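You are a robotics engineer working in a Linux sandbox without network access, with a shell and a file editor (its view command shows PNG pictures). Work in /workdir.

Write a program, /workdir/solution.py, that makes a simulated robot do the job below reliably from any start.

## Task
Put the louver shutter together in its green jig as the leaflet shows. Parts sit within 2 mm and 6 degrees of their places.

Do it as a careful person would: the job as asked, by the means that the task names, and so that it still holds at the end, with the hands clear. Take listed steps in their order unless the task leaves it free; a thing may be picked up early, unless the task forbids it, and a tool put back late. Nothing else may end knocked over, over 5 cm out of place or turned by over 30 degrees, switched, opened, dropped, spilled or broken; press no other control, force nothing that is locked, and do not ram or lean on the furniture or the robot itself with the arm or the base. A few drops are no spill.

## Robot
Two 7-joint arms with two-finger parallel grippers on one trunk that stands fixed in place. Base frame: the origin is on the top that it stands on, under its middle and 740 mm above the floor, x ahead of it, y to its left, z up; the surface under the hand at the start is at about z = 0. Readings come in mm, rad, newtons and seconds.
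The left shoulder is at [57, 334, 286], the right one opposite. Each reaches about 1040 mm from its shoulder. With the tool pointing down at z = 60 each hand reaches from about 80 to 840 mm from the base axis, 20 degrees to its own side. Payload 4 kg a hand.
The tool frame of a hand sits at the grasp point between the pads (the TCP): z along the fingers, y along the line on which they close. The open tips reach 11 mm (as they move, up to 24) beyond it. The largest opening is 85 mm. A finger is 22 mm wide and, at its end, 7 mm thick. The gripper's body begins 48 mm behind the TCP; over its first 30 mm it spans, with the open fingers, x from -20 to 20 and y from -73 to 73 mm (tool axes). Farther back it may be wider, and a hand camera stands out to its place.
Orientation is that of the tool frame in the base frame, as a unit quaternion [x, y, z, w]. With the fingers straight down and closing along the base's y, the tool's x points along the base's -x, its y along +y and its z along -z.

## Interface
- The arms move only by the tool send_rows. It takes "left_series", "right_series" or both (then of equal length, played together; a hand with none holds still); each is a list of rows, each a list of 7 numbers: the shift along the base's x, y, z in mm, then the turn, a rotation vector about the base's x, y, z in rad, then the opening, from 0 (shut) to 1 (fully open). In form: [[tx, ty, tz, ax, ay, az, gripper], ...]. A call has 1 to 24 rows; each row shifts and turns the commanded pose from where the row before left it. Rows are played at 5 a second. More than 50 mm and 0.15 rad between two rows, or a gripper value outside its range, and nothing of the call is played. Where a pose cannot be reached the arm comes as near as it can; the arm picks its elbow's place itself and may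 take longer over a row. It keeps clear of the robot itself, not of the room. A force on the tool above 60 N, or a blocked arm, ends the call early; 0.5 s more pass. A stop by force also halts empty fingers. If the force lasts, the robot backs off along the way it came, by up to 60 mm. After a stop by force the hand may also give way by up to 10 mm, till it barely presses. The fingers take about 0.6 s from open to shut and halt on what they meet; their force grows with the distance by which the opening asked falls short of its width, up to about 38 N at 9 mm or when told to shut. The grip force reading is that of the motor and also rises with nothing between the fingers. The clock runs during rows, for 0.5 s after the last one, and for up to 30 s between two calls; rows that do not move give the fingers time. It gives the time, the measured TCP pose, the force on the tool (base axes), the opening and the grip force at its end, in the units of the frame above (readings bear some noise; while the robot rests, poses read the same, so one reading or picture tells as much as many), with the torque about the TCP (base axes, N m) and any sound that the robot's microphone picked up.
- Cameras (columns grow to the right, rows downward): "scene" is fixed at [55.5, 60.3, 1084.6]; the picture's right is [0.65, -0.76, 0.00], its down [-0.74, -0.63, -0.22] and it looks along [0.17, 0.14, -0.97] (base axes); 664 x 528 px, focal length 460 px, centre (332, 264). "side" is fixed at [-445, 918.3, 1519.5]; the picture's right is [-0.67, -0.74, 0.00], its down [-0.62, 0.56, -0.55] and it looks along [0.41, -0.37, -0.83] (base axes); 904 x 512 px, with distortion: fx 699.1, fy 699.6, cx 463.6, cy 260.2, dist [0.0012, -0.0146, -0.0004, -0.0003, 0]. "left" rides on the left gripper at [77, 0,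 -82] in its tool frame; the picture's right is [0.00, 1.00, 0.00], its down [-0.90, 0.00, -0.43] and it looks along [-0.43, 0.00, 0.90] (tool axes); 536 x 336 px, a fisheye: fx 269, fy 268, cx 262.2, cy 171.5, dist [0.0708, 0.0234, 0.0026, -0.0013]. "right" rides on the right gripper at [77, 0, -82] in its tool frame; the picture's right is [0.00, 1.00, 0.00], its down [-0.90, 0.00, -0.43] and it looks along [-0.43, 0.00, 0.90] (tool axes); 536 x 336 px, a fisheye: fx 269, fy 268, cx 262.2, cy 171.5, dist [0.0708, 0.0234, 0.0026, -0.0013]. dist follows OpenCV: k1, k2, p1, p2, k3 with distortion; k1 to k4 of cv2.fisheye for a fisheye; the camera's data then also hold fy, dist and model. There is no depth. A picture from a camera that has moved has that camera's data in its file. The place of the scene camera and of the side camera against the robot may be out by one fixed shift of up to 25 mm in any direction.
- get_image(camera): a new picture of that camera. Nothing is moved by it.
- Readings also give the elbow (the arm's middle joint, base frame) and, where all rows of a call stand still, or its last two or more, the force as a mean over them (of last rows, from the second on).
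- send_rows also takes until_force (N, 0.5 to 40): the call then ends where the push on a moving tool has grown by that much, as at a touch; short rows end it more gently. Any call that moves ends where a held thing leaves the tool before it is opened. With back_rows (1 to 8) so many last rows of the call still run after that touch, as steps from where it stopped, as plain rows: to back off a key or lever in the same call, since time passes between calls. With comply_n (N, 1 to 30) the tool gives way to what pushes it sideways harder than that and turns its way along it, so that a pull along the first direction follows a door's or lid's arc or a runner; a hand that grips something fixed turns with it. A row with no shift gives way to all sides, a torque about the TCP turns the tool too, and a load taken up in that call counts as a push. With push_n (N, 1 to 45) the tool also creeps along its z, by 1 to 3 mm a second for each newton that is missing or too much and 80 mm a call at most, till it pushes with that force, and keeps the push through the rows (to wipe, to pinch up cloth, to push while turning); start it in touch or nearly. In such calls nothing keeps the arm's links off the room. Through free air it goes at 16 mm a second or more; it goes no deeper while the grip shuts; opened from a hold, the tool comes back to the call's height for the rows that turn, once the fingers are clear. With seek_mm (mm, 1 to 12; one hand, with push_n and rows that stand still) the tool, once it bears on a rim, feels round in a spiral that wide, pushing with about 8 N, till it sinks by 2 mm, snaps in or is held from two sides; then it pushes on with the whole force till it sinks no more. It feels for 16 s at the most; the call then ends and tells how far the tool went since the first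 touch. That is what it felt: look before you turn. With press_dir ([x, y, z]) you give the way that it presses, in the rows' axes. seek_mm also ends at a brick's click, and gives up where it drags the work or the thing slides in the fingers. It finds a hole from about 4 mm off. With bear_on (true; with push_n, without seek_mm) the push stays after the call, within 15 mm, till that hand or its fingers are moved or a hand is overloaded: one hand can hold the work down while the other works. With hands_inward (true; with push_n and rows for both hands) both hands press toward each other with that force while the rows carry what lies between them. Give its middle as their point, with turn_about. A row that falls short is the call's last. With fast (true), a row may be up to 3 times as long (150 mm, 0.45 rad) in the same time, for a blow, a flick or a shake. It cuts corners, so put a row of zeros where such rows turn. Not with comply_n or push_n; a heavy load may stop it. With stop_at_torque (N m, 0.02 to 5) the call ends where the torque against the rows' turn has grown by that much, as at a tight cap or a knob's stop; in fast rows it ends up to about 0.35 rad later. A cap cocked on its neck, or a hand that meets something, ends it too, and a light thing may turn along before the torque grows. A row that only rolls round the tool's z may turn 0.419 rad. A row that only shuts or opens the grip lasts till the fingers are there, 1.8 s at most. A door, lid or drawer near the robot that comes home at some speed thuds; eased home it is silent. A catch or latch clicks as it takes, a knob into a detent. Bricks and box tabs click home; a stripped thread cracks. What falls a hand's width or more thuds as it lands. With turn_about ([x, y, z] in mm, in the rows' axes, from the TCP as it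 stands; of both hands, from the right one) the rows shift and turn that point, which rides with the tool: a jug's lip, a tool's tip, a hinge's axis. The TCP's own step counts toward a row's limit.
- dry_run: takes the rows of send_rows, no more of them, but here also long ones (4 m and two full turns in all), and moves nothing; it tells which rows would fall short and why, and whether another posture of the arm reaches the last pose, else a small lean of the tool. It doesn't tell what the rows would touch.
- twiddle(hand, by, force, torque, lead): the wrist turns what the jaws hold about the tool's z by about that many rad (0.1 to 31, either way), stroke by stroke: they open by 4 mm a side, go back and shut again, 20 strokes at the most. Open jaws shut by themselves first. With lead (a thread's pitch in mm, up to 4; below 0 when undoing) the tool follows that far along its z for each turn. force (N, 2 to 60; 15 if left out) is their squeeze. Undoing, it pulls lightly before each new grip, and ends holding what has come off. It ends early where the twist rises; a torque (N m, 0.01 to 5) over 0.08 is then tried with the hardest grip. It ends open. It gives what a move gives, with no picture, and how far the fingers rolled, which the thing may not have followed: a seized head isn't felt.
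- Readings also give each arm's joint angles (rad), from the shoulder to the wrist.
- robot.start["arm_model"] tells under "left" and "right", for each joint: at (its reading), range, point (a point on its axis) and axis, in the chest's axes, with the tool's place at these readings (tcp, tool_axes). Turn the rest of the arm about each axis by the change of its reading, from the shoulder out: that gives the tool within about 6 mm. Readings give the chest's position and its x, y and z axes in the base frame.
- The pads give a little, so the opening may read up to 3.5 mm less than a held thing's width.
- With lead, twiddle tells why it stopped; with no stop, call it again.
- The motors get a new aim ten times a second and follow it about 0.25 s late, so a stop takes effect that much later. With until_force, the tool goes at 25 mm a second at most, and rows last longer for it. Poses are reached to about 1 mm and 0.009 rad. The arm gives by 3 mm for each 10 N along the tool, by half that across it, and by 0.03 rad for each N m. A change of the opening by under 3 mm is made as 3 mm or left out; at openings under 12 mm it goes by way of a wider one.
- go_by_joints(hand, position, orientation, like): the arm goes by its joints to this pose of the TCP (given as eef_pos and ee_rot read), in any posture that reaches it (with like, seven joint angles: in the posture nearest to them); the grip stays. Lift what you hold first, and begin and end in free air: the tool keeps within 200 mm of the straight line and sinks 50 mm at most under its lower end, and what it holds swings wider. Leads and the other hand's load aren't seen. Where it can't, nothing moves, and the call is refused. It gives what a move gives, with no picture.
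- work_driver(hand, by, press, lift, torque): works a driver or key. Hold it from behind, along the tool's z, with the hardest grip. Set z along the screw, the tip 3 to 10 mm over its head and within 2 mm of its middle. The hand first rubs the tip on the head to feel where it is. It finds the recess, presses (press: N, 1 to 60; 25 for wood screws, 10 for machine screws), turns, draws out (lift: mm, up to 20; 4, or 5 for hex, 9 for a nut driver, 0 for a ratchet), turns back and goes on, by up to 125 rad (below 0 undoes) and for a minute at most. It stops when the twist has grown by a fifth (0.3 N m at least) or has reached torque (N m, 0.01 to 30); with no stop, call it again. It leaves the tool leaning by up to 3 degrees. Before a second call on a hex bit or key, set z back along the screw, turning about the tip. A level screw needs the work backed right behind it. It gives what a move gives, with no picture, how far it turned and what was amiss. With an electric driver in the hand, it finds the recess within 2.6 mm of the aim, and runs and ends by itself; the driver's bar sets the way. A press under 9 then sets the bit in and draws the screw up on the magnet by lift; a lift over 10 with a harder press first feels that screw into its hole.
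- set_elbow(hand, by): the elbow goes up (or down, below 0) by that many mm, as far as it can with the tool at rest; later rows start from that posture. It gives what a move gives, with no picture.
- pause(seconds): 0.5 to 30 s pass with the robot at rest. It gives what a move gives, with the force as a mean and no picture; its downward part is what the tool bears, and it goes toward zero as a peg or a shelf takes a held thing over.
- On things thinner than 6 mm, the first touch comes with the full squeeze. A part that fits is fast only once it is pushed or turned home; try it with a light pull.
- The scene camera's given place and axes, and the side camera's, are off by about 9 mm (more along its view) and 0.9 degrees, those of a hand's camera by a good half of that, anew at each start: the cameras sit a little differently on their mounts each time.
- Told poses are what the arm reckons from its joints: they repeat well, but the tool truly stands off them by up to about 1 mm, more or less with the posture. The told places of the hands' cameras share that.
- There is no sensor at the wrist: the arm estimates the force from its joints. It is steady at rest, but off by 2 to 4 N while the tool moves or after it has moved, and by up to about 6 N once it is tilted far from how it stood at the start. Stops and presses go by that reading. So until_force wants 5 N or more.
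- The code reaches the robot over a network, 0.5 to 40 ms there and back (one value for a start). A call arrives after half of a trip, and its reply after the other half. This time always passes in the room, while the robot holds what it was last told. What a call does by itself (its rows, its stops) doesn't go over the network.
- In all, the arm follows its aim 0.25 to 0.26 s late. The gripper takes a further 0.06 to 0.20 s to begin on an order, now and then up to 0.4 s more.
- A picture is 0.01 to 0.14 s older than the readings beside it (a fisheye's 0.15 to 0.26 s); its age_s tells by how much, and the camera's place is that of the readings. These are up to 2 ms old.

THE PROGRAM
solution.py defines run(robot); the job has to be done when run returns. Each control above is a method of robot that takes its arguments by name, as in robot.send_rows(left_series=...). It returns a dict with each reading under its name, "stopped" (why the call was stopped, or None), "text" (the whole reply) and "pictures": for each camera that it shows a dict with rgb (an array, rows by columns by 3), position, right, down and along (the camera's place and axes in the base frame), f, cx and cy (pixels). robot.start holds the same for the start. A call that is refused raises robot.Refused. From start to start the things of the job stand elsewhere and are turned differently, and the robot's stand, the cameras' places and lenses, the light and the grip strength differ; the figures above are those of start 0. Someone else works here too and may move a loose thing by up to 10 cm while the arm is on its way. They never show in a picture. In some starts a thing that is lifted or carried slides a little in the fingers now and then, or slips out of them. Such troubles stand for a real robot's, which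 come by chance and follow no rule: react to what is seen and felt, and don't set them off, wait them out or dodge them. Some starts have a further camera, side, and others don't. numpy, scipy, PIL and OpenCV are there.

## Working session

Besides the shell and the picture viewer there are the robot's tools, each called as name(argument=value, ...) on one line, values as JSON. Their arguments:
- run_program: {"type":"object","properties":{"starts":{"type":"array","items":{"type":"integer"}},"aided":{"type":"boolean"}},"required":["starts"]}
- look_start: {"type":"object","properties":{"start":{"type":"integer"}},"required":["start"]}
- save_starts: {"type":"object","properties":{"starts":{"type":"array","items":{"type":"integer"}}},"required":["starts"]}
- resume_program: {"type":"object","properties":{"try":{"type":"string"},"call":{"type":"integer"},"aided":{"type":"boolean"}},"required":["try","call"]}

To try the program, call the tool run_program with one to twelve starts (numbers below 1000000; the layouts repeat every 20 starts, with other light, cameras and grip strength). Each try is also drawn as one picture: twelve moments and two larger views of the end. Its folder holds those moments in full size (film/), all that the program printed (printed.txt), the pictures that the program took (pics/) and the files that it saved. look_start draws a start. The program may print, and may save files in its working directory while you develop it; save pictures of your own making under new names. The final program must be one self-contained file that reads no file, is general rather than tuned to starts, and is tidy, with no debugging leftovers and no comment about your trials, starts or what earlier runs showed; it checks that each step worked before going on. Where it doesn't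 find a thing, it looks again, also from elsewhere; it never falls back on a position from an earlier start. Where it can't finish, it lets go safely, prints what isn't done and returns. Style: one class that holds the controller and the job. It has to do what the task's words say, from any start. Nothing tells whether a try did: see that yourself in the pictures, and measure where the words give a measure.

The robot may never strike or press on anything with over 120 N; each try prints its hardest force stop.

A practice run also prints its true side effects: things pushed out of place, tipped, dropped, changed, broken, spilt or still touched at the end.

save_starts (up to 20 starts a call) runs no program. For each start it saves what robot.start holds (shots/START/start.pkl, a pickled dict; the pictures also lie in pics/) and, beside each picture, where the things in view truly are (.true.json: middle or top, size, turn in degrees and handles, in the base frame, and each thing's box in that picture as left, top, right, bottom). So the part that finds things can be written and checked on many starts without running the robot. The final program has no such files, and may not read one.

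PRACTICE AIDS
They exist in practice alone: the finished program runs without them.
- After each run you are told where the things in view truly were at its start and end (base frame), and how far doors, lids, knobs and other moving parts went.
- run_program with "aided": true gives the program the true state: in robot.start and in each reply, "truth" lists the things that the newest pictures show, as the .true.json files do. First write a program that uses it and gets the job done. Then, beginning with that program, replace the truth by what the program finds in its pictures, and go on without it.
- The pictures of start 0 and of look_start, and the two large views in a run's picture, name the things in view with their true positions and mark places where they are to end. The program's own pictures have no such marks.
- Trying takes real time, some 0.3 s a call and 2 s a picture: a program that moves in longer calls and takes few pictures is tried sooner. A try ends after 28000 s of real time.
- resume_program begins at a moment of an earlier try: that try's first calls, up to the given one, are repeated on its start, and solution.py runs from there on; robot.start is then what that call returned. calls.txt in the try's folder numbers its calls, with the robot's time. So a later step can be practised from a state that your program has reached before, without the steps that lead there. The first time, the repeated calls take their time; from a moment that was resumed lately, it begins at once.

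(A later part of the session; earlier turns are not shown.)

View /workdir/v/a.jpg

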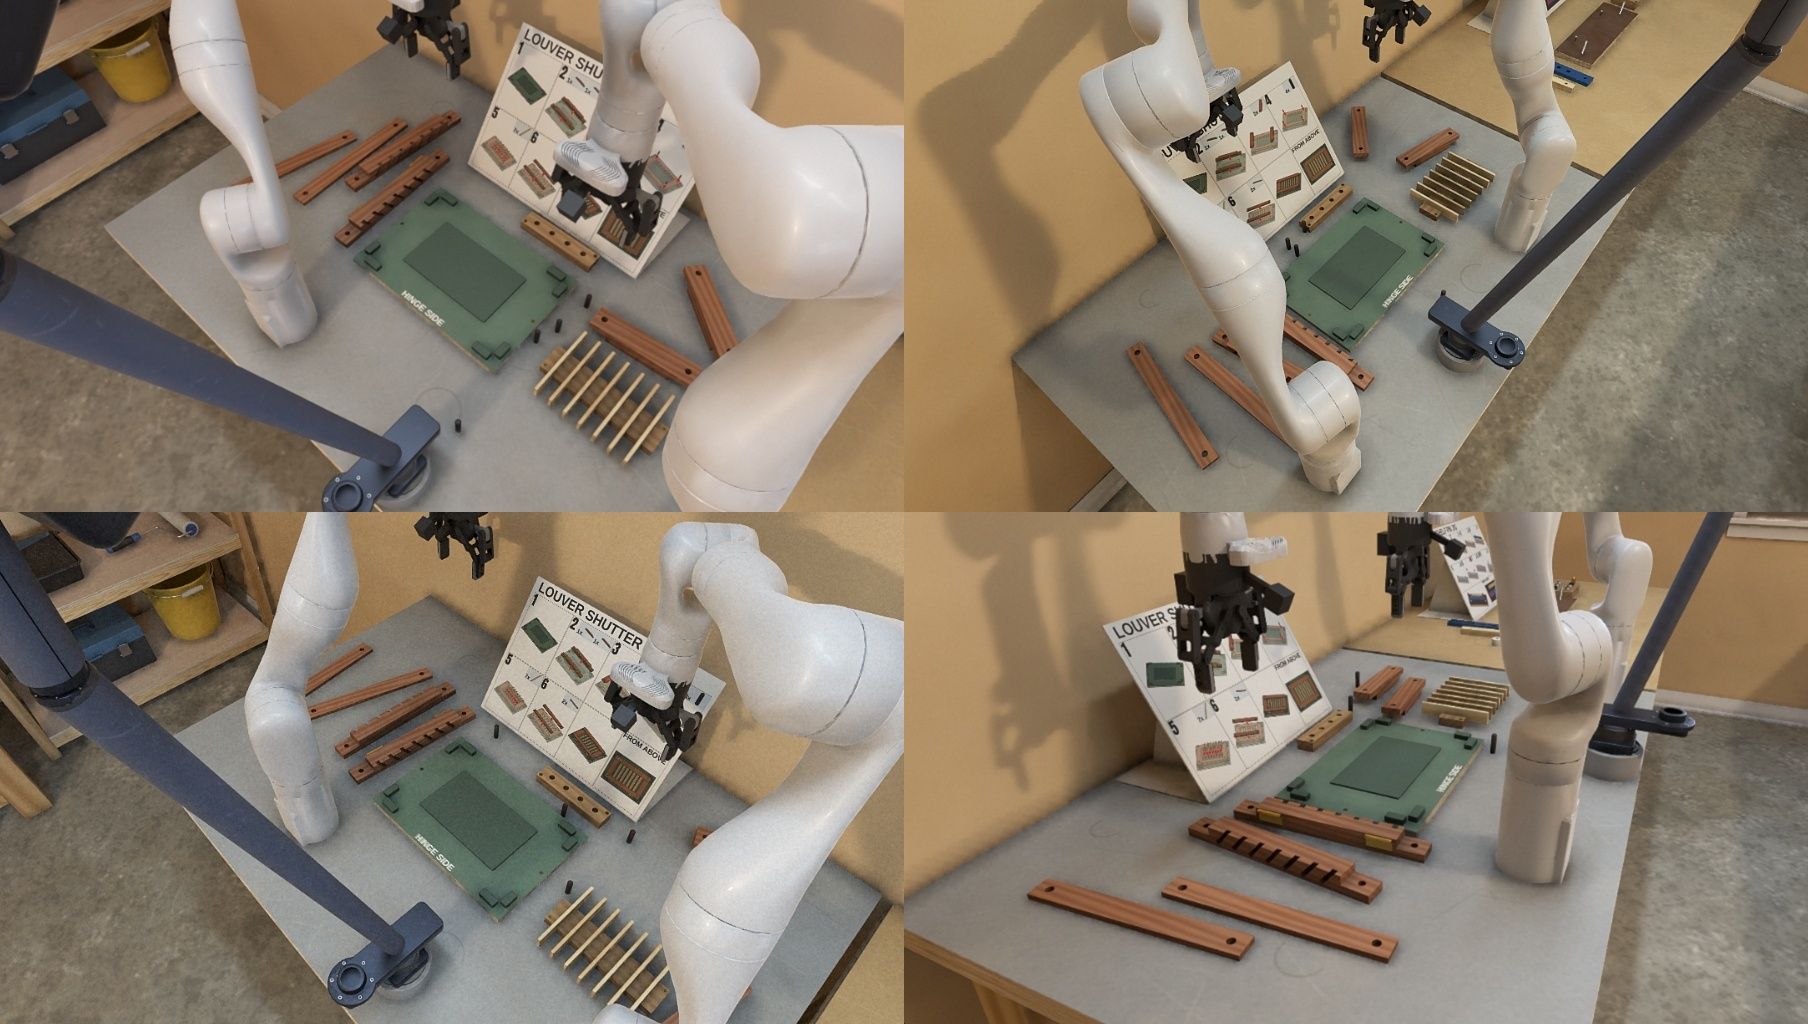

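```bash
mkdir -p /workdir/src; cd /workdir/src; cat > a_geometry.py <<'E'
"""Assemble the louver shutter in its jig.

The hand cameras are calibrated on the jig, every part is located by fitting its
edges to the pictures, and each is measured again in the hand before it is seated.
Lengths are in mm and angles in degrees unless a name says otherwise; a pose is a
4 x 4 matrix.
"""
import itertools
from types import SimpleNamespace as Record

import cv2
import numpy as np
from scipy.ndimage import gaussian_filter1d, maximum_filter
from scipy.spatial import ConvexHull
from scipy.spatial.transform import Rotation

X, Y, Z = np.eye(3)


# ---------------------------------------------------------------- poses and solids

def shift(x=0.0, y=0.0, z=0.0):
    pose = np.eye(4)
    pose[:3, 3] = x, y, z
    return pose


def spin(axis, degrees):
    pose = np.eye(4)
    pose[:3, :3] = Rotation.from_rotvec(np.radians(degrees) * axis).as_matrix()
    return pose


def inverse(pose):
    out = np.eye(4)
    out[:3, :3] = pose[:3, :3].T
    out[:3, 3] = -pose[:3, 3] @ pose[:3, :3]
    return out


def transform(pose, points):
    return points @ pose[:3, :3].T + pose[:3, 3]


def moved(pose, step, turn=None):
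    """The pose shifted, and turned about its own origin, along the base axes."""
    out = pose.copy()
    out[:3, 3] += step
    if turn is not None:
        out[:3, :3] = Rotation.from_rotvec(turn).as_matrix() @ pose[:3, :3]
    return out


def offset(start, end):
    """Shift (mm) and rotation vector (rad) along the base axes from one pose to another."""
    turn = Rotation.from_matrix(end[:3, :3] @ start[:3, :3].T).as_rotvec()
    return np.r_[end[:3, 3] - start[:3, 3], turn]


def gap(start, end):
    """Distance and angle between two poses."""
    step = offset(start, end)
    return np.linalg.norm(step[:3]), np.degrees(np.linalg.norm(step[3:]))


def wrap(degrees):
    return (degrees + 180.0) % 360.0 - 180.0


def unit(vectors):
    return vectors / (np.linalg.norm(vectors, axis=-1, keepdims=True) + 1e-12)


def blend(start, end, yaw=0.0, stride=35.0):
    """Poses from start (left out) to end, turning by about `yaw` round the vertical."""
    rest = offset(moved(start, 0, np.radians(yaw) * Z), end)
    tilt = spin(Z, -yaw)[:3, :3] @ rest[3:]
    angle = abs(np.radians(yaw)) + np.linalg.norm(tilt)
    count = int(np.ceil(max(np.linalg.norm(rest[:3]) / stride, angle / 0.13, 1)))
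    return [moved(moved(start, part * rest[:3], part * tilt), 0, np.radians(part * yaw) * Z)
            for part in np.arange(1, count + 1) / count]


def box(x0, x1, y0, y1, z0, z1):
    return np.sort([[x0, y0, z0], [x1, y1, z1]], axis=0).astype(float)


def block(length, width, z0, z1):
    return box(-length / 2, length / 2, -width / 2, width / 2, z0, z1)


def solids(bodies):
    """Axes, centres and half sizes of all boxes of (pose, boxes) pairs."""
    axes, centres, halves = [np.zeros((0, 3, 3))], [np.zeros((0, 3))], [np.zeros((0, 3))]
    for pose, boxes in bodies:
        axes.append(np.tile(pose[:3, :3], (len(boxes), 1, 1)))
        centres.append(transform(pose, boxes.mean(1)))
        halves.append((boxes[:, 1] - boxes[:, 0]) / 2)
    return np.concatenate(axes), np.concatenate(centres), np.concatenate(halves)


def distances(points, scene):
    """Signed distance of each point from each box, as boxes by points."""
    axes, centres, halves = scene
    over = np.abs((points[None] - centres[:, None]) @ axes) - halves[:, None]
    return np.linalg.norm(np.maximum(over, 0), axis=2) + np.minimum(over.max(2), 0)


def clearance(points, scene, enough=30.0):
    """Least distance of the points from the boxes, counted up to `enough`."""
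    axes, centres, halves = scene
    extent = (np.abs(axes) @ halves[..., None])[..., 0] + enough
    near = ((centres - extent < points.max(0)) & (centres + extent > points.min(0))).all(1)
    return distances(points, (axes[near], centres[near], halves[near])).min(initial=enough)


def hidden(eye, points, scene, grow=-0.4):
    """Which points a box (grown by so much) hides from the eye."""
    axes, centres, halves = scene
    origin = (eye - centres)[:, None] @ axes
    rays = (points - eye)[None] @ axes + 1e-9
    size = halves[:, None] + grow
    first, second = (-size - origin) / rays, (size - origin) / rays
    enter, leave = np.minimum(first, second).max(2), np.maximum(first, second).min(2)
    return ((enter < leave) & (enter < 1) & (enter > 0)).any(0)


def skin(boxes, spacing):
    """Points spread over the surfaces of the boxes."""
    points = []
    for low, high in boxes:
        ticks = [np.linspace(a, b, int(np.ceil((b - a) / spacing)) + 1) for a, b in zip(low, high)]
        grid = np.stack(np.meshgrid(*ticks), -1).reshape(-1, 3)
        points.append(grid[(np.isclose(grid, low) | np.isclose(grid, high)).any(1)])
    return np.concatenate(points)


# ---------------------------------------------------------------- shapes
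# An edge sample is a row: point, tangent, the normals of both faces, their widths.

def line(start, end, normals=(Z, Z), widths=(99, 99), spacing=3.0):
    start, end = np.array(start, float), np.array(end, float)
    count = max(2, round(np.linalg.norm(end - start) / spacing))
    points = start + np.outer((np.arange(count) + 0.5) / count, end - start)
    return np.c_[points, np.tile(np.r_[unit(end - start), *normals, widths], (count, 1))]


def ring(x, y, z, radius, normal=Z):
    angles = np.linspace(0, 2 * np.pi, 14, endpoint=False)
    spokes = np.c_[np.cos(angles), np.sin(angles), 0 * angles]
    return np.c_[[x, y, z] + radius * spokes, np.cross(Z, spokes),
                 np.tile(np.r_[normal, normal, 99, 99], (len(angles), 1))]


def box_edges(boxes):
    """Samples of the edges that the union of the boxes shows."""
    samples = []
    for low, high in boxes:
        middle, half = (low + high) / 2, (high - low) / 2
        for (i, j, k), a, b in itertools.product([(0, 1, 2), (1, 2, 0), (2, 0, 1)], (-1, 1), (-1, 1)):
            along, one, other = np.eye(3)[i], a * np.eye(3)[j], b * np.eye(3)[k]
            centre, reach = middle + one * half + other * half, along * (half[i] - 0.8)
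            samples.append(line(centre - reach, centre + reach, (one, other),
                                (2 * half[k], 2 * half[j]), 3.0 if half[i] < 25 else 6.0))
    samples = np.concatenate(samples)
    scene = solids([(np.eye(4), np.array(boxes))])
    filled = sum(distances(samples[:, :3] + 0.2 * (a * samples[:, 6:9] + b * samples[:, 9:12]),
                           scene).min(0) < 0 for a in (-1, 1) for b in (-1, 1))
    return samples[filled % 2 == 1]


def shape(boxes, edges=None, marks=()):
    edges = box_edges(boxes) if edges is None else edges
    return Record(boxes=np.array(boxes), edges=np.concatenate([edges, *marks]))


JIG_HEIGHT = 12.0
FRAME_HEIGHT = 28.0
PEG_X, PEG_Y = 78.0, 130.0
PEG_LENGTH, PEG_RADIUS = 38.0, 4.85
SLOT_PITCH, SLOT_SLANT = 29.0, 40.0
RACK_PITCH = 28.0
LEAFLET_SLANT = 30.0


def holes(x, low, high, radius):
    return [ring(end, 0, z, radius, normal) for end in (-x, x) for z, normal in ((low, -Z), (high, Z))]


def stile_shape(side):
    """A stile whose slots open toward side * y; the one with side = 1 bears the hinges."""
    boxes = [block(300, 34, -14, 0), block(219, 34, 0, 14)]
    edges = box_edges(boxes)
    in_mouth = np.abs((edges[:, 0] - 10 + SLOT_PITCH / 2) % SLOT_PITCH - SLOT_PITCH / 2) < 5.2
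    edges = edges[~(in_mouth & (edges[:, 1] * side > 16.9) & (edges[:, 2] > 13.9))]
    marks = holes(PEG_Y, -14, 0, 4.9)
    slope, face, back = np.tan(np.radians(SLOT_SLANT)), 17 * side, 9 * side
    for mouth in 10 + SLOT_PITCH * np.arange(-3, 4):
        marks.append(line((mouth - 3.5, back, 14), (mouth + 3.5, back, 14), spacing=2.5))
        for x in (mouth - 4.25, mouth + 4.25):
            marks.append(line((x, back + side, 14), (x, face - side, 14), spacing=2.0))
            marks.append(line((x - 2 * slope, face, 12), (x - 18 * slope, face, -4),
                              (side * Y, side * Y), spacing=5.0))
    if side > 0:
        hinges = [box(65 * end, 105 * end, -22.5, -17, 6.5, 12.5) for end in (-1, 1)]
        barrels = box_edges(hinges)
        marks.append(barrels[barrels[:, 1] < -18])
        boxes = boxes + hinges
    return shape(boxes, edges, marks)


def jig_shape():
    """The origin is on the plate's top; the hinge side lies toward -x."""
    boxes = [block(238, 344.3, -JIG_HEIGHT, 0), block(122.2, 201, 0, 2.4)]
    for a, b in itertools.product((-1, 1), repeat=2):
        boxes += [box(96 * a, 111 * a, 116 * b, 150.3 * b, 0, 9.6),
                  box(65.4 * a, 94.8 * a, 151.3 * b, 164.6 * b, 0, 9.6)]
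    return shape(boxes, marks=[ring(0, 161.4 * end, 0, 4) for end in (-1, 1)])


def leaflet_shape():
    """The board runs up z from its lower edge; the stand and the space behind count as solid."""
    corners = [(0, -210, 300), (0, -210, 0), (0, 210, 0), (0, 210, 300)]
    edges = [line(a, b, (-X, -X), spacing=10) for a, b in zip(corners, corners[1:])]
    return shape([box(0, 170, -210, 210, 0, 300)], np.concatenate(edges))


SHAPES = {
    "jig": jig_shape(),
    "leaflet": leaflet_shape(),
    "rack": shape([block(50, 215, 0, 18)]),
    "peg block": shape([block(34, 160, 0, 20)], marks=[ring(0, y, 20, 5) for y in (-54, -18, 18, 54)]),
    "hinge stile": stile_shape(1),
    "plain stile": stile_shape(-1),
    "rail": shape([block(190, 40, 0, 14), block(121, 40, -14, 0)], marks=holes(PEG_X, 0, 14, 5.3)),
    "cover": shape([block(300, 34, -4.5, 4.5)], marks=holes(PEG_Y, -4.5, 4.5, 5.3)),
    "slat": shape([block(136.8, 5.6, -13, 13)]),
    "peg": shape([block(9, 9, -PEG_LENGTH / 2, PEG_LENGTH / 2)]),
}


def peg_outline(eye):
    """Edge samples of a chamfered peg's silhouette as seen from the eye (peg frame)."""
    half = PEG_LENGTH / 2
    rims = np.concatenate([ring(0, 0, end * z, radius)[:, :3] for end in (-1, 1)
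                           for z, radius in ((half, PEG_RADIUS - 1.3), (half - 1.3, PEG_RADIUS))])
    sight = unit(eye)
    rims = transform(spin(Z, np.degrees(np.arctan2(sight[1], sight[0])) + 90), rims)
    across = unit(np.cross(sight, Z + 1e-3 * X))
    rays = rims - eye
    flat = rays @ np.c_[across, np.cross(sight, across)] / (rays @ sight)[:, None]
    hull = rims[ConvexHull(flat).vertices]
    return np.concatenate([line(a, b, (sight, sight), spacing=2.0)[::1 if np.linalg.norm(b - a) > 5 else 2]
                           for a, b in zip(hull, np.roll(hull, -1, 0))])


def thing(kind, pose):
    return Record(kind=kind, pose=pose, seated=False, support=0.0, evidence=0.0)


def bodies(things):
    return [(item.pose, SHAPES[item.kind].boxes) for item in things]


# ---------------------------------------------------------------- the robot's own shape

HANDS = ("left", "right")
SIDE = {"left": 1, "right": -1}
FULL_OPENING = 85.0
DOWN = spin(Y, 180)
CAMERA = shift(77, 0, -82)
CAMERA_SLANT = 25.5
UPPER_ARM, FOREARM, WRIST_TO_TCP = 420.8, 314.3, 310.0
TRUNK = np.array([box(-55, 55, -55, 55, 0, 70), box(-110, 80, -40, 40, 70, 120),
                  box(-70, 30, -28, 28, 120, 1000),
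                  box(5, 112, 278, 382, 0, 345), box(5, 112, -382, -278, 0, 345)])


def shoulder(hand):
    return np.array([60.0, 330.0 * SIDE[hand], 286.0])


def fingertip(opening):
    """How far the fingertips reach beyond the TCP."""
    return np.sqrt(57 ** 2 - (opening / 2 - 5.5) ** 2) - 32.6


def gripper_boxes(opening):
    """Fingers (the first four boxes), links, body, camera and wrist in the tool frame."""
    half, tip, spread = opening / 2, fingertip(opening), opening / FULL_OPENING
    fingers, links = [], []
    for side in (-1, 1):
        fingers += [box(-11, 11, side * half, side * (half + 7), tip - 38, tip),
                    box(-10, 10, side * (half + 7), side * (half + 13), tip - 38, tip - 5.5)]
        inner = np.linspace((half + 8, tip - 43), (13, -85), 5)
        outer = np.linspace((half + 25, tip - 50), (57 + 9 * spread, -63 - 24 * spread), 6)
        links += [box(-width, width, side * (y - 7), side * (y + 7), z - 7, z + 7)
                  for width, chain in ((19.5, inner), (13, outer)) for y, z in chain]
        links.append(box(-13, 13, side * (half + 7), side * (half + 24), tip - 54, tip - 40))
    body = [block(40, 50, -70, -48), block(40, 84, -105, -70), block(76, 76, -145, -103),
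            box(-57, -33, -17, 17, -120, -84), box(35, 98, -15, 15, -122, -84),
            box(30, 82, -50, 50, -172, -138), block(80, 80, -350, -145)]
    return np.array(fingers + links + body)


def limb(start, end, radius):
    """A (pose, boxes) pair round a straight arm link."""
    pose = shift(*start)
    pose[:3, :3] = Rotation.align_vectors([unit(end - start)], [Z])[0].as_matrix()
    return pose, np.array([block(2 * radius, 2 * radius, -radius, np.linalg.norm(end - start) + radius)])


def arm_strain(hand, tool):
    """0 for a comfortable pose, above 1 for one at or beyond the arm's limits."""
    line_up = tool[:3, 3] - WRIST_TO_TCP * tool[:3, 2] - shoulder(hand)
    span = np.linalg.norm(line_up)
    reach = max((330 - span) / 72, (span - 620) / 100, 0)
    if reach > 1:
        return reach
    along = (span ** 2 + UPPER_ARM ** 2 - FOREARM ** 2) / (2 * span)
    upward = unit(Z - unit(line_up)[2] * unit(line_up))
    elbow = along * unit(line_up) + np.sqrt(UPPER_ARM ** 2 - along ** 2) * upward
    bend = np.degrees(np.arccos(unit(line_up - elbow) @ tool[:3, 2]))
    return max(reach, (bend - 90) / 22)


def wrist_roll(hand, tool):
    """Turn of the tool from the middle of the wrist's range, for an upright elbow."""
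    line_up = tool[:3, 3] - WRIST_TO_TCP * tool[:3, 2] - shoulder(hand)
    sideways = np.cross(Z, line_up) @ tool[:3, :3]
    return np.degrees(np.arctan2(-sideways[0], -sideways[1]))
E
cd /workdir; python3 - <<'E'
import sys,pickle; sys.path.insert(0,'src')
from a_geometry import *
for k,v in SHAPES.items(): print(k,len(v.edges))
def show(r,h):
    T=np.eye(4); T[:3,:3]=Rotation.from_quat(r[h+'_ee_rot']).as_matrix(); T[:3,3]=r[h+'_eef_pos']
    q=np.degrees(r[h+'_joint angles'])
    print(h,np.round(T[:3,3]),'roll %.0f strain %.2f'%(wrist_roll(h,T),arm_strain(h,T)),np.round(q))
for s in (0,1,2,5,9,11,12):
    d=pickle.load(open(f'shots/{s}/start.pkl','rb'))
    for h in HANDS: show(d,h)
for tag,cam,r in pickle.load(open('runs/004_start3/log.pkl','rb'))[4::2]: show(r['read'],cam)
E
```

```text
jig 1188
leaflet 102
rack 196
peg block 228
hinge stile 557
plain stile 481
rail 318
cover 308
slat 132
peg 64
left [412. 630. 276.] roll -140 strain 0.00 [ -34.   22.   10.   84.   -4.   74. -136.]
right [377.   7. 257.] roll -133 strain 0.00 [ 46.  23.  -1.  86.   0.  70. 133.]
left [458. 348. 310.] roll -177 strain 0.00 [124. -45.  80.  93.  44.  95. 136.]
right [374. -37. 299.] roll -137 strain 0.00 [ 38.  18.  -6.  87.   2.  76. 135.]
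left [438. 140. 341.] roll 153 strain 0.00 [  0.  19. -37.  81.  12.  83. 142.]
right [ 427. -169.  318.] roll -156 strain 0.00 [-10.  18. -45.  89.  13.  79. 143.]
left [519. 413. 314.] roll -170 strain 0.00 [  24.   28.   56.   79.  -23.   85. -149.]
right [456. -62. 261.] roll -146 strain 0.00 [ 20.  27. -22.  82.  10.  73. 137.]
left [445. 434. 241.] roll -165 strain 0.00 [  27.   22.   58.  102.  -20.   67. -143.]
right [376.   4. 243.] roll -133 strain 0.00 [ 44.  24.  -3.  89.   1.  68. 132.]
left [538.  81. 305.] roll 152 strain 0.11 [ 12.  36. -31.  62.  17.  87. 141.]
right [ 471. -367.  307.] roll 175 strain 0.00 [  44.   26.   74.   91.  -25.   82. -148.]
left [397. 485. 317.] roll -155 strain 0.00 [  -0.    9.   29.   96.   -5.   76. -150.]
right [376.   1. 291.] roll -134 strain 0.00 [ 44.  21.  -3.  83.   1.  76. 133.]
left [367. 103. 151.] roll -173 strain 0.00 [  9.  40. -46.  96.  27.  73. 161.]
left [330. -54. 118.] roll 35 strain 0.00 [51. 34. -5. 98.  4. 48. 32.]
left [369. 258. 153.] roll 171 strain 0.00 [-12.  36. -33. 101.  11.  74. 155.]
left [400. 252.  84.] roll 73 strain 0.00 [ 25.  27.  12. 122.  -1.  33.  76.]
left [260. 230.  69.] roll 43 strain 0.51 [ 61.  27.  21. 136.  10.  31.  40.]
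left [368. 237. 150.] roll 131 strain 0.00 [ -2.  22.  -9. 115. -11.  53. 136.]
left [429. 351. 111.] roll -135 strain 0.00 [-43.  47. -68. 112.  52.  65. 175.]
right [364.  19. 222.] roll -144 strain 0.00 [ 12.  52. -59.  70.  19.  90. 115.]
right [353. 119. 120.] roll -131 strain 0.00 [ 27.  58. -52.  70.  29.  75. 106.]
right [367. -63. 150.] roll 177 strain 0.00 [  7.  52. -65.  91.  40.  83. 146.]
right [ 330. -277.  117.] roll -79 strain 0.28 [-14.  18. -29. 132.  15.  33.  63.]
right [ 452. -310.  100.] roll -178 strain 0.00 [-28.  49. -51.  97.  34.  69. 145.]
right [ 502. -151.  121.] roll -162 strain 0.00 [ -7.  55. -53.  78.  33.  79. 133.]
```

```bash
cd /workdir; ls; ls src runs; cat src/a_geometry.py
```

```text
base0.py
c1.py
jig.pkl
jig2.pkl
m1.py
m2.py
m3.py
m4.py
m5.py
meas.py
mont.py
pics
runs
shots
solution.py
src
start0
v
vis0.py
runs:
002_start1
003_start3
004_start3
006_start3

src:
a_geometry.py
"""Assemble the louver shutter in its jig.

The hand cameras are calibrated on the jig, every part is located by fitting its
edges to the pictures, and each is measured again in the hand before it is seated.
Lengths are in mm and angles in degrees unless a name says otherwise; a pose is a
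4 x 4 matrix.
"""
import itertools
from types import SimpleNamespace as Record

import cv2
import numpy as np
from scipy.ndimage import gaussian_filter1d, maximum_filter
from scipy.spatial import ConvexHull
from scipy.spatial.transform import Rotation

X, Y, Z = np.eye(3)


# ---------------------------------------------------------------- poses and solids

def shift(x=0.0, y=0.0, z=0.0):
    pose = np.eye(4)
    pose[:3, 3] = x, y, z
    return pose


def spin(axis, degrees):
    pose = np.eye(4)
    pose[:3, :3] = Rotation.from_rotvec(np.radians(degrees) * axis).as_matrix()
    return pose


def inverse(pose):
    out = np.eye(4)
    out[:3, :3] = pose[:3, :3].T
    out[:3, 3] = -pose[:3, 3] @ pose[:3, :3]
    return out


def transform(pose, points):
    return points @ pose[:3, :3].T + pose[:3, 3]


def moved(pose, step, turn=None):
    """The pose shifted, and turned about its own origin, along the base axes."""
    out = pose.copy()
    out[:3, 3] += step
    if turn is not None:
        out[:3, :3] = Rotation.from_rotvec(turn).as_matrix() @ pose[:3, :3]
    return out


def offset(start, end):
    """Shift (mm) and rotation vector (rad) along the base axes from one pose to another."""
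    turn = Rotation.from_matrix(end[:3, :3] @ start[:3, :3].T).as_rotvec()
    return np.r_[end[:3, 3] - start[:3, 3], turn]


def gap(start, end):
    """Distance and angle between two poses."""
    step = offset(start, end)
    return np.linalg.norm(step[:3]), np.degrees(np.linalg.norm(step[3:]))


def wrap(degrees):
    return (degrees + 180.0) % 360.0 - 180.0


def unit(vectors):
    return vectors / (np.linalg.norm(vectors, axis=-1, keepdims=True) + 1e-12)


def blend(start, end, yaw=0.0, stride=35.0):
    """Poses from start (left out) to end, turning by about `yaw` round the vertical."""
    rest = offset(moved(start, 0, np.radians(yaw) * Z), end)
    tilt = spin(Z, -yaw)[:3, :3] @ rest[3:]
    angle = abs(np.radians(yaw)) + np.linalg.norm(tilt)
    count = int(np.ceil(max(np.linalg.norm(rest[:3]) / stride, angle / 0.13, 1)))
    return [moved(moved(start, part * rest[:3], part * tilt), 0, np.radians(part * yaw) * Z)
            for part in np.arange(1, count + 1) / count]


def box(x0, x1, y0, y1, z0, z1):
    return np.sort([[x0, y0, z0], [x1, y1, z1]], axis=0).astype(float)


def block(length, width, z0, z1):
    return box(-length / 2, length / 2, -width / 2, width / 2, z0, z1)


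def solids(bodies):
    """Axes, centres and half sizes of all boxes of (pose, boxes) pairs."""
    axes, centres, halves = [np.zeros((0, 3, 3))], [np.zeros((0, 3))], [np.zeros((0, 3))]
    for pose, boxes in bodies:
        axes.append(np.tile(pose[:3, :3], (len(boxes), 1, 1)))
        centres.append(transform(pose, boxes.mean(1)))
        halves.append((boxes[:, 1] - boxes[:, 0]) / 2)
    return np.concatenate(axes), np.concatenate(centres), np.concatenate(halves)


def distances(points, scene):
    """Signed distance of each point from each box, as boxes by points."""
    axes, centres, halves = scene
    over = np.abs((points[None] - centres[:, None]) @ axes) - halves[:, None]
    return np.linalg.norm(np.maximum(over, 0), axis=2) + np.minimum(over.max(2), 0)


def clearance(points, scene, enough=30.0):
    """Least distance of the points from the boxes, counted up to `enough`."""
    axes, centres, halves = scene
    extent = (np.abs(axes) @ halves[..., None])[..., 0] + enough
    near = ((centres - extent < points.max(0)) & (centres + extent > points.min(0))).all(1)
    return distances(points, (axes[near], centres[near], halves[near])).min(initial=enough)


def hidden(eye, points, scene, grow=-0.4):
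    """Which points a box (grown by so much) hides from the eye."""
    axes, centres, halves = scene
    origin = (eye - centres)[:, None] @ axes
    rays = (points - eye)[None] @ axes + 1e-9
    size = halves[:, None] + grow
    first, second = (-size - origin) / rays, (size - origin) / rays
    enter, leave = np.minimum(first, second).max(2), np.maximum(first, second).min(2)
    return ((enter < leave) & (enter < 1) & (enter > 0)).any(0)


def skin(boxes, spacing):
    """Points spread over the surfaces of the boxes."""
    points = []
    for low, high in boxes:
        ticks = [np.linspace(a, b, int(np.ceil((b - a) / spacing)) + 1) for a, b in zip(low, high)]
        grid = np.stack(np.meshgrid(*ticks), -1).reshape(-1, 3)
        points.append(grid[(np.isclose(grid, low) | np.isclose(grid, high)).any(1)])
    return np.concatenate(points)


# ---------------------------------------------------------------- shapes
# An edge sample is a row: point, tangent, the normals of both faces, their widths.

def line(start, end, normals=(Z, Z), widths=(99, 99), spacing=3.0):
    start, end = np.array(start, float), np.array(end, float)
    count = max(2, round(np.linalg.norm(end - start) / spacing))
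    points = start + np.outer((np.arange(count) + 0.5) / count, end - start)
    return np.c_[points, np.tile(np.r_[unit(end - start), *normals, widths], (count, 1))]


def ring(x, y, z, radius, normal=Z):
    angles = np.linspace(0, 2 * np.pi, 14, endpoint=False)
    spokes = np.c_[np.cos(angles), np.sin(angles), 0 * angles]
    return np.c_[[x, y, z] + radius * spokes, np.cross(Z, spokes),
                 np.tile(np.r_[normal, normal, 99, 99], (len(angles), 1))]


def box_edges(boxes):
    """Samples of the edges that the union of the boxes shows."""
    samples = []
    for low, high in boxes:
        middle, half = (low + high) / 2, (high - low) / 2
        for (i, j, k), a, b in itertools.product([(0, 1, 2), (1, 2, 0), (2, 0, 1)], (-1, 1), (-1, 1)):
            along, one, other = np.eye(3)[i], a * np.eye(3)[j], b * np.eye(3)[k]
            centre, reach = middle + one * half + other * half, along * (half[i] - 0.8)
            samples.append(line(centre - reach, centre + reach, (one, other),
                                (2 * half[k], 2 * half[j]), 3.0 if half[i] < 25 else 6.0))
    samples = np.concatenate(samples)
    scene = solids([(np.eye(4), np.array(boxes))])
    filled = sum(distances(samples[:, :3] + 0.2 * (a * samples[:, 6:9] + b * samples[:, 9:12]),
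                           scene).min(0) < 0 for a in (-1, 1) for b in (-1, 1))
    return samples[filled % 2 == 1]


def shape(boxes, edges=None, marks=()):
    edges = box_edges(boxes) if edges is None else edges
    return Record(boxes=np.array(boxes), edges=np.concatenate([edges, *marks]))


JIG_HEIGHT = 12.0
FRAME_HEIGHT = 28.0
PEG_X, PEG_Y = 78.0, 130.0
PEG_LENGTH, PEG_RADIUS = 38.0, 4.85
SLOT_PITCH, SLOT_SLANT = 29.0, 40.0
RACK_PITCH = 28.0
LEAFLET_SLANT = 30.0


def holes(x, low, high, radius):
    return [ring(end, 0, z, radius, normal) for end in (-x, x) for z, normal in ((low, -Z), (high, Z))]


def stile_shape(side):
    """A stile whose slots open toward side * y; the one with side = 1 bears the hinges."""
    boxes = [block(300, 34, -14, 0), block(219, 34, 0, 14)]
    edges = box_edges(boxes)
    in_mouth = np.abs((edges[:, 0] - 10 + SLOT_PITCH / 2) % SLOT_PITCH - SLOT_PITCH / 2) < 5.2
    edges = edges[~(in_mouth & (edges[:, 1] * side > 16.9) & (edges[:, 2] > 13.9))]
    marks = holes(PEG_Y, -14, 0, 4.9)
    slope, face, back = np.tan(np.radians(SLOT_SLANT)), 17 * side, 9 * side
    for mouth in 10 + SLOT_PITCH * np.arange(-3, 4):
        marks.append(line((mouth - 3.5, back, 14), (mouth + 3.5, back, 14), spacing=2.5))
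        for x in (mouth - 4.25, mouth + 4.25):
            marks.append(line((x, back + side, 14), (x, face - side, 14), spacing=2.0))
            marks.append(line((x - 2 * slope, face, 12), (x - 18 * slope, face, -4),
                              (side * Y, side * Y), spacing=5.0))
    if side > 0:
        hinges = [box(65 * end, 105 * end, -22.5, -17, 6.5, 12.5) for end in (-1, 1)]
        barrels = box_edges(hinges)
        marks.append(barrels[barrels[:, 1] < -18])
        boxes = boxes + hinges
    return shape(boxes, edges, marks)


def jig_shape():
    """The origin is on the plate's top; the hinge side lies toward -x."""
    boxes = [block(238, 344.3, -JIG_HEIGHT, 0), block(122.2, 201, 0, 2.4)]
    for a, b in itertools.product((-1, 1), repeat=2):
        boxes += [box(96 * a, 111 * a, 116 * b, 150.3 * b, 0, 9.6),
                  box(65.4 * a, 94.8 * a, 151.3 * b, 164.6 * b, 0, 9.6)]
    return shape(boxes, marks=[ring(0, 161.4 * end, 0, 4) for end in (-1, 1)])


def leaflet_shape():
    """The board runs up z from its lower edge; the stand and the space behind count as solid."""
    corners = [(0, -210, 300), (0, -210, 0), (0, 210, 0), (0, 210, 300)]
    edges = [line(a, b, (-X, -X), spacing=10) for a, b in zip(corners, corners[1:])]
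    return shape([box(0, 170, -210, 210, 0, 300)], np.concatenate(edges))


SHAPES = {
    "jig": jig_shape(),
    "leaflet": leaflet_shape(),
    "rack": shape([block(50, 215, 0, 18)]),
    "peg block": shape([block(34, 160, 0, 20)], marks=[ring(0, y, 20, 5) for y in (-54, -18, 18, 54)]),
    "hinge stile": stile_shape(1),
    "plain stile": stile_shape(-1),
    "rail": shape([block(190, 40, 0, 14), block(121, 40, -14, 0)], marks=holes(PEG_X, 0, 14, 5.3)),
    "cover": shape([block(300, 34, -4.5, 4.5)], marks=holes(PEG_Y, -4.5, 4.5, 5.3)),
    "slat": shape([block(136.8, 5.6, -13, 13)]),
    "peg": shape([block(9, 9, -PEG_LENGTH / 2, PEG_LENGTH / 2)]),
}


def peg_outline(eye):
    """Edge samples of a chamfered peg's silhouette as seen from the eye (peg frame)."""
    half = PEG_LENGTH / 2
    rims = np.concatenate([ring(0, 0, end * z, radius)[:, :3] for end in (-1, 1)
                           for z, radius in ((half, PEG_RADIUS - 1.3), (half - 1.3, PEG_RADIUS))])
    sight = unit(eye)
    rims = transform(spin(Z, np.degrees(np.arctan2(sight[1], sight[0])) + 90), rims)
    across = unit(np.cross(sight, Z + 1e-3 * X))
    rays = rims - eye
    flat = rays @ np.c_[across, np.cross(sight, across)] / (rays @ sight)[:, None]
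    hull = rims[ConvexHull(flat).vertices]
    return np.concatenate([line(a, b, (sight, sight), spacing=2.0)[::1 if np.linalg.norm(b - a) > 5 else 2]
                           for a, b in zip(hull, np.roll(hull, -1, 0))])


def thing(kind, pose):
    return Record(kind=kind, pose=pose, seated=False, support=0.0, evidence=0.0)


def bodies(things):
    return [(item.pose, SHAPES[item.kind].boxes) for item in things]


# ---------------------------------------------------------------- the robot's own shape

HANDS = ("left", "right")
SIDE = {"left": 1, "right": -1}
FULL_OPENING = 85.0
DOWN = spin(Y, 180)
CAMERA = shift(77, 0, -82)
CAMERA_SLANT = 25.5
UPPER_ARM, FOREARM, WRIST_TO_TCP = 420.8, 314.3, 310.0
TRUNK = np.array([box(-55, 55, -55, 55, 0, 70), box(-110, 80, -40, 40, 70, 120),
                  box(-70, 30, -28, 28, 120, 1000),
                  box(5, 112, 278, 382, 0, 345), box(5, 112, -382, -278, 0, 345)])


def shoulder(hand):
    return np.array([60.0, 330.0 * SIDE[hand], 286.0])


def fingertip(opening):
    """How far the fingertips reach beyond the TCP."""
    return np.sqrt(57 ** 2 - (opening / 2 - 5.5) ** 2) - 32.6


def gripper_boxes(opening):
    """Fingers (the first four boxes), links, body, camera and wrist in the tool frame."""
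    half, tip, spread = opening / 2, fingertip(opening), opening / FULL_OPENING
    fingers, links = [], []
    for side in (-1, 1):
        fingers += [box(-11, 11, side * half, side * (half + 7), tip - 38, tip),
                    box(-10, 10, side * (half + 7), side * (half + 13), tip - 38, tip - 5.5)]
        inner = np.linspace((half + 8, tip - 43), (13, -85), 5)
        outer = np.linspace((half + 25, tip - 50), (57 + 9 * spread, -63 - 24 * spread), 6)
        links += [box(-width, width, side * (y - 7), side * (y + 7), z - 7, z + 7)
                  for width, chain in ((19.5, inner), (13, outer)) for y, z in chain]
        links.append(box(-13, 13, side * (half + 7), side * (half + 24), tip - 54, tip - 40))
    body = [block(40, 50, -70, -48), block(40, 84, -105, -70), block(76, 76, -145, -103),
            box(-57, -33, -17, 17, -120, -84), box(35, 98, -15, 15, -122, -84),
            box(30, 82, -50, 50, -172, -138), block(80, 80, -350, -145)]
    return np.array(fingers + links + body)


def limb(start, end, radius):
    """A (pose, boxes) pair round a straight arm link."""
    pose = shift(*start)
    pose[:3, :3] = Rotation.align_vectors([unit(end - start)], [Z])[0].as_matrix()
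    return pose, np.array([block(2 * radius, 2 * radius, -radius, np.linalg.norm(end - start) + radius)])


def arm_strain(hand, tool):
    """0 for a comfortable pose, above 1 for one at or beyond the arm's limits."""
    line_up = tool[:3, 3] - WRIST_TO_TCP * tool[:3, 2] - shoulder(hand)
    span = np.linalg.norm(line_up)
    reach = max((330 - span) / 72, (span - 620) / 100, 0)
    if reach > 1:
        return reach
    along = (span ** 2 + UPPER_ARM ** 2 - FOREARM ** 2) / (2 * span)
    upward = unit(Z - unit(line_up)[2] * unit(line_up))
    elbow = along * unit(line_up) + np.sqrt(UPPER_ARM ** 2 - along ** 2) * upward
    bend = np.degrees(np.arccos(unit(line_up - elbow) @ tool[:3, 2]))
    return max(reach, (bend - 90) / 22)


def wrist_roll(hand, tool):
    """Turn of the tool from the middle of the wrist's range, for an upright elbow."""
    line_up = tool[:3, 3] - WRIST_TO_TCP * tool[:3, 2] - shoulder(hand)
    sideways = np.cross(Z, line_up) @ tool[:3, :3]
    return np.degrees(np.arctan2(-sideways[0], -sideways[1]))
```

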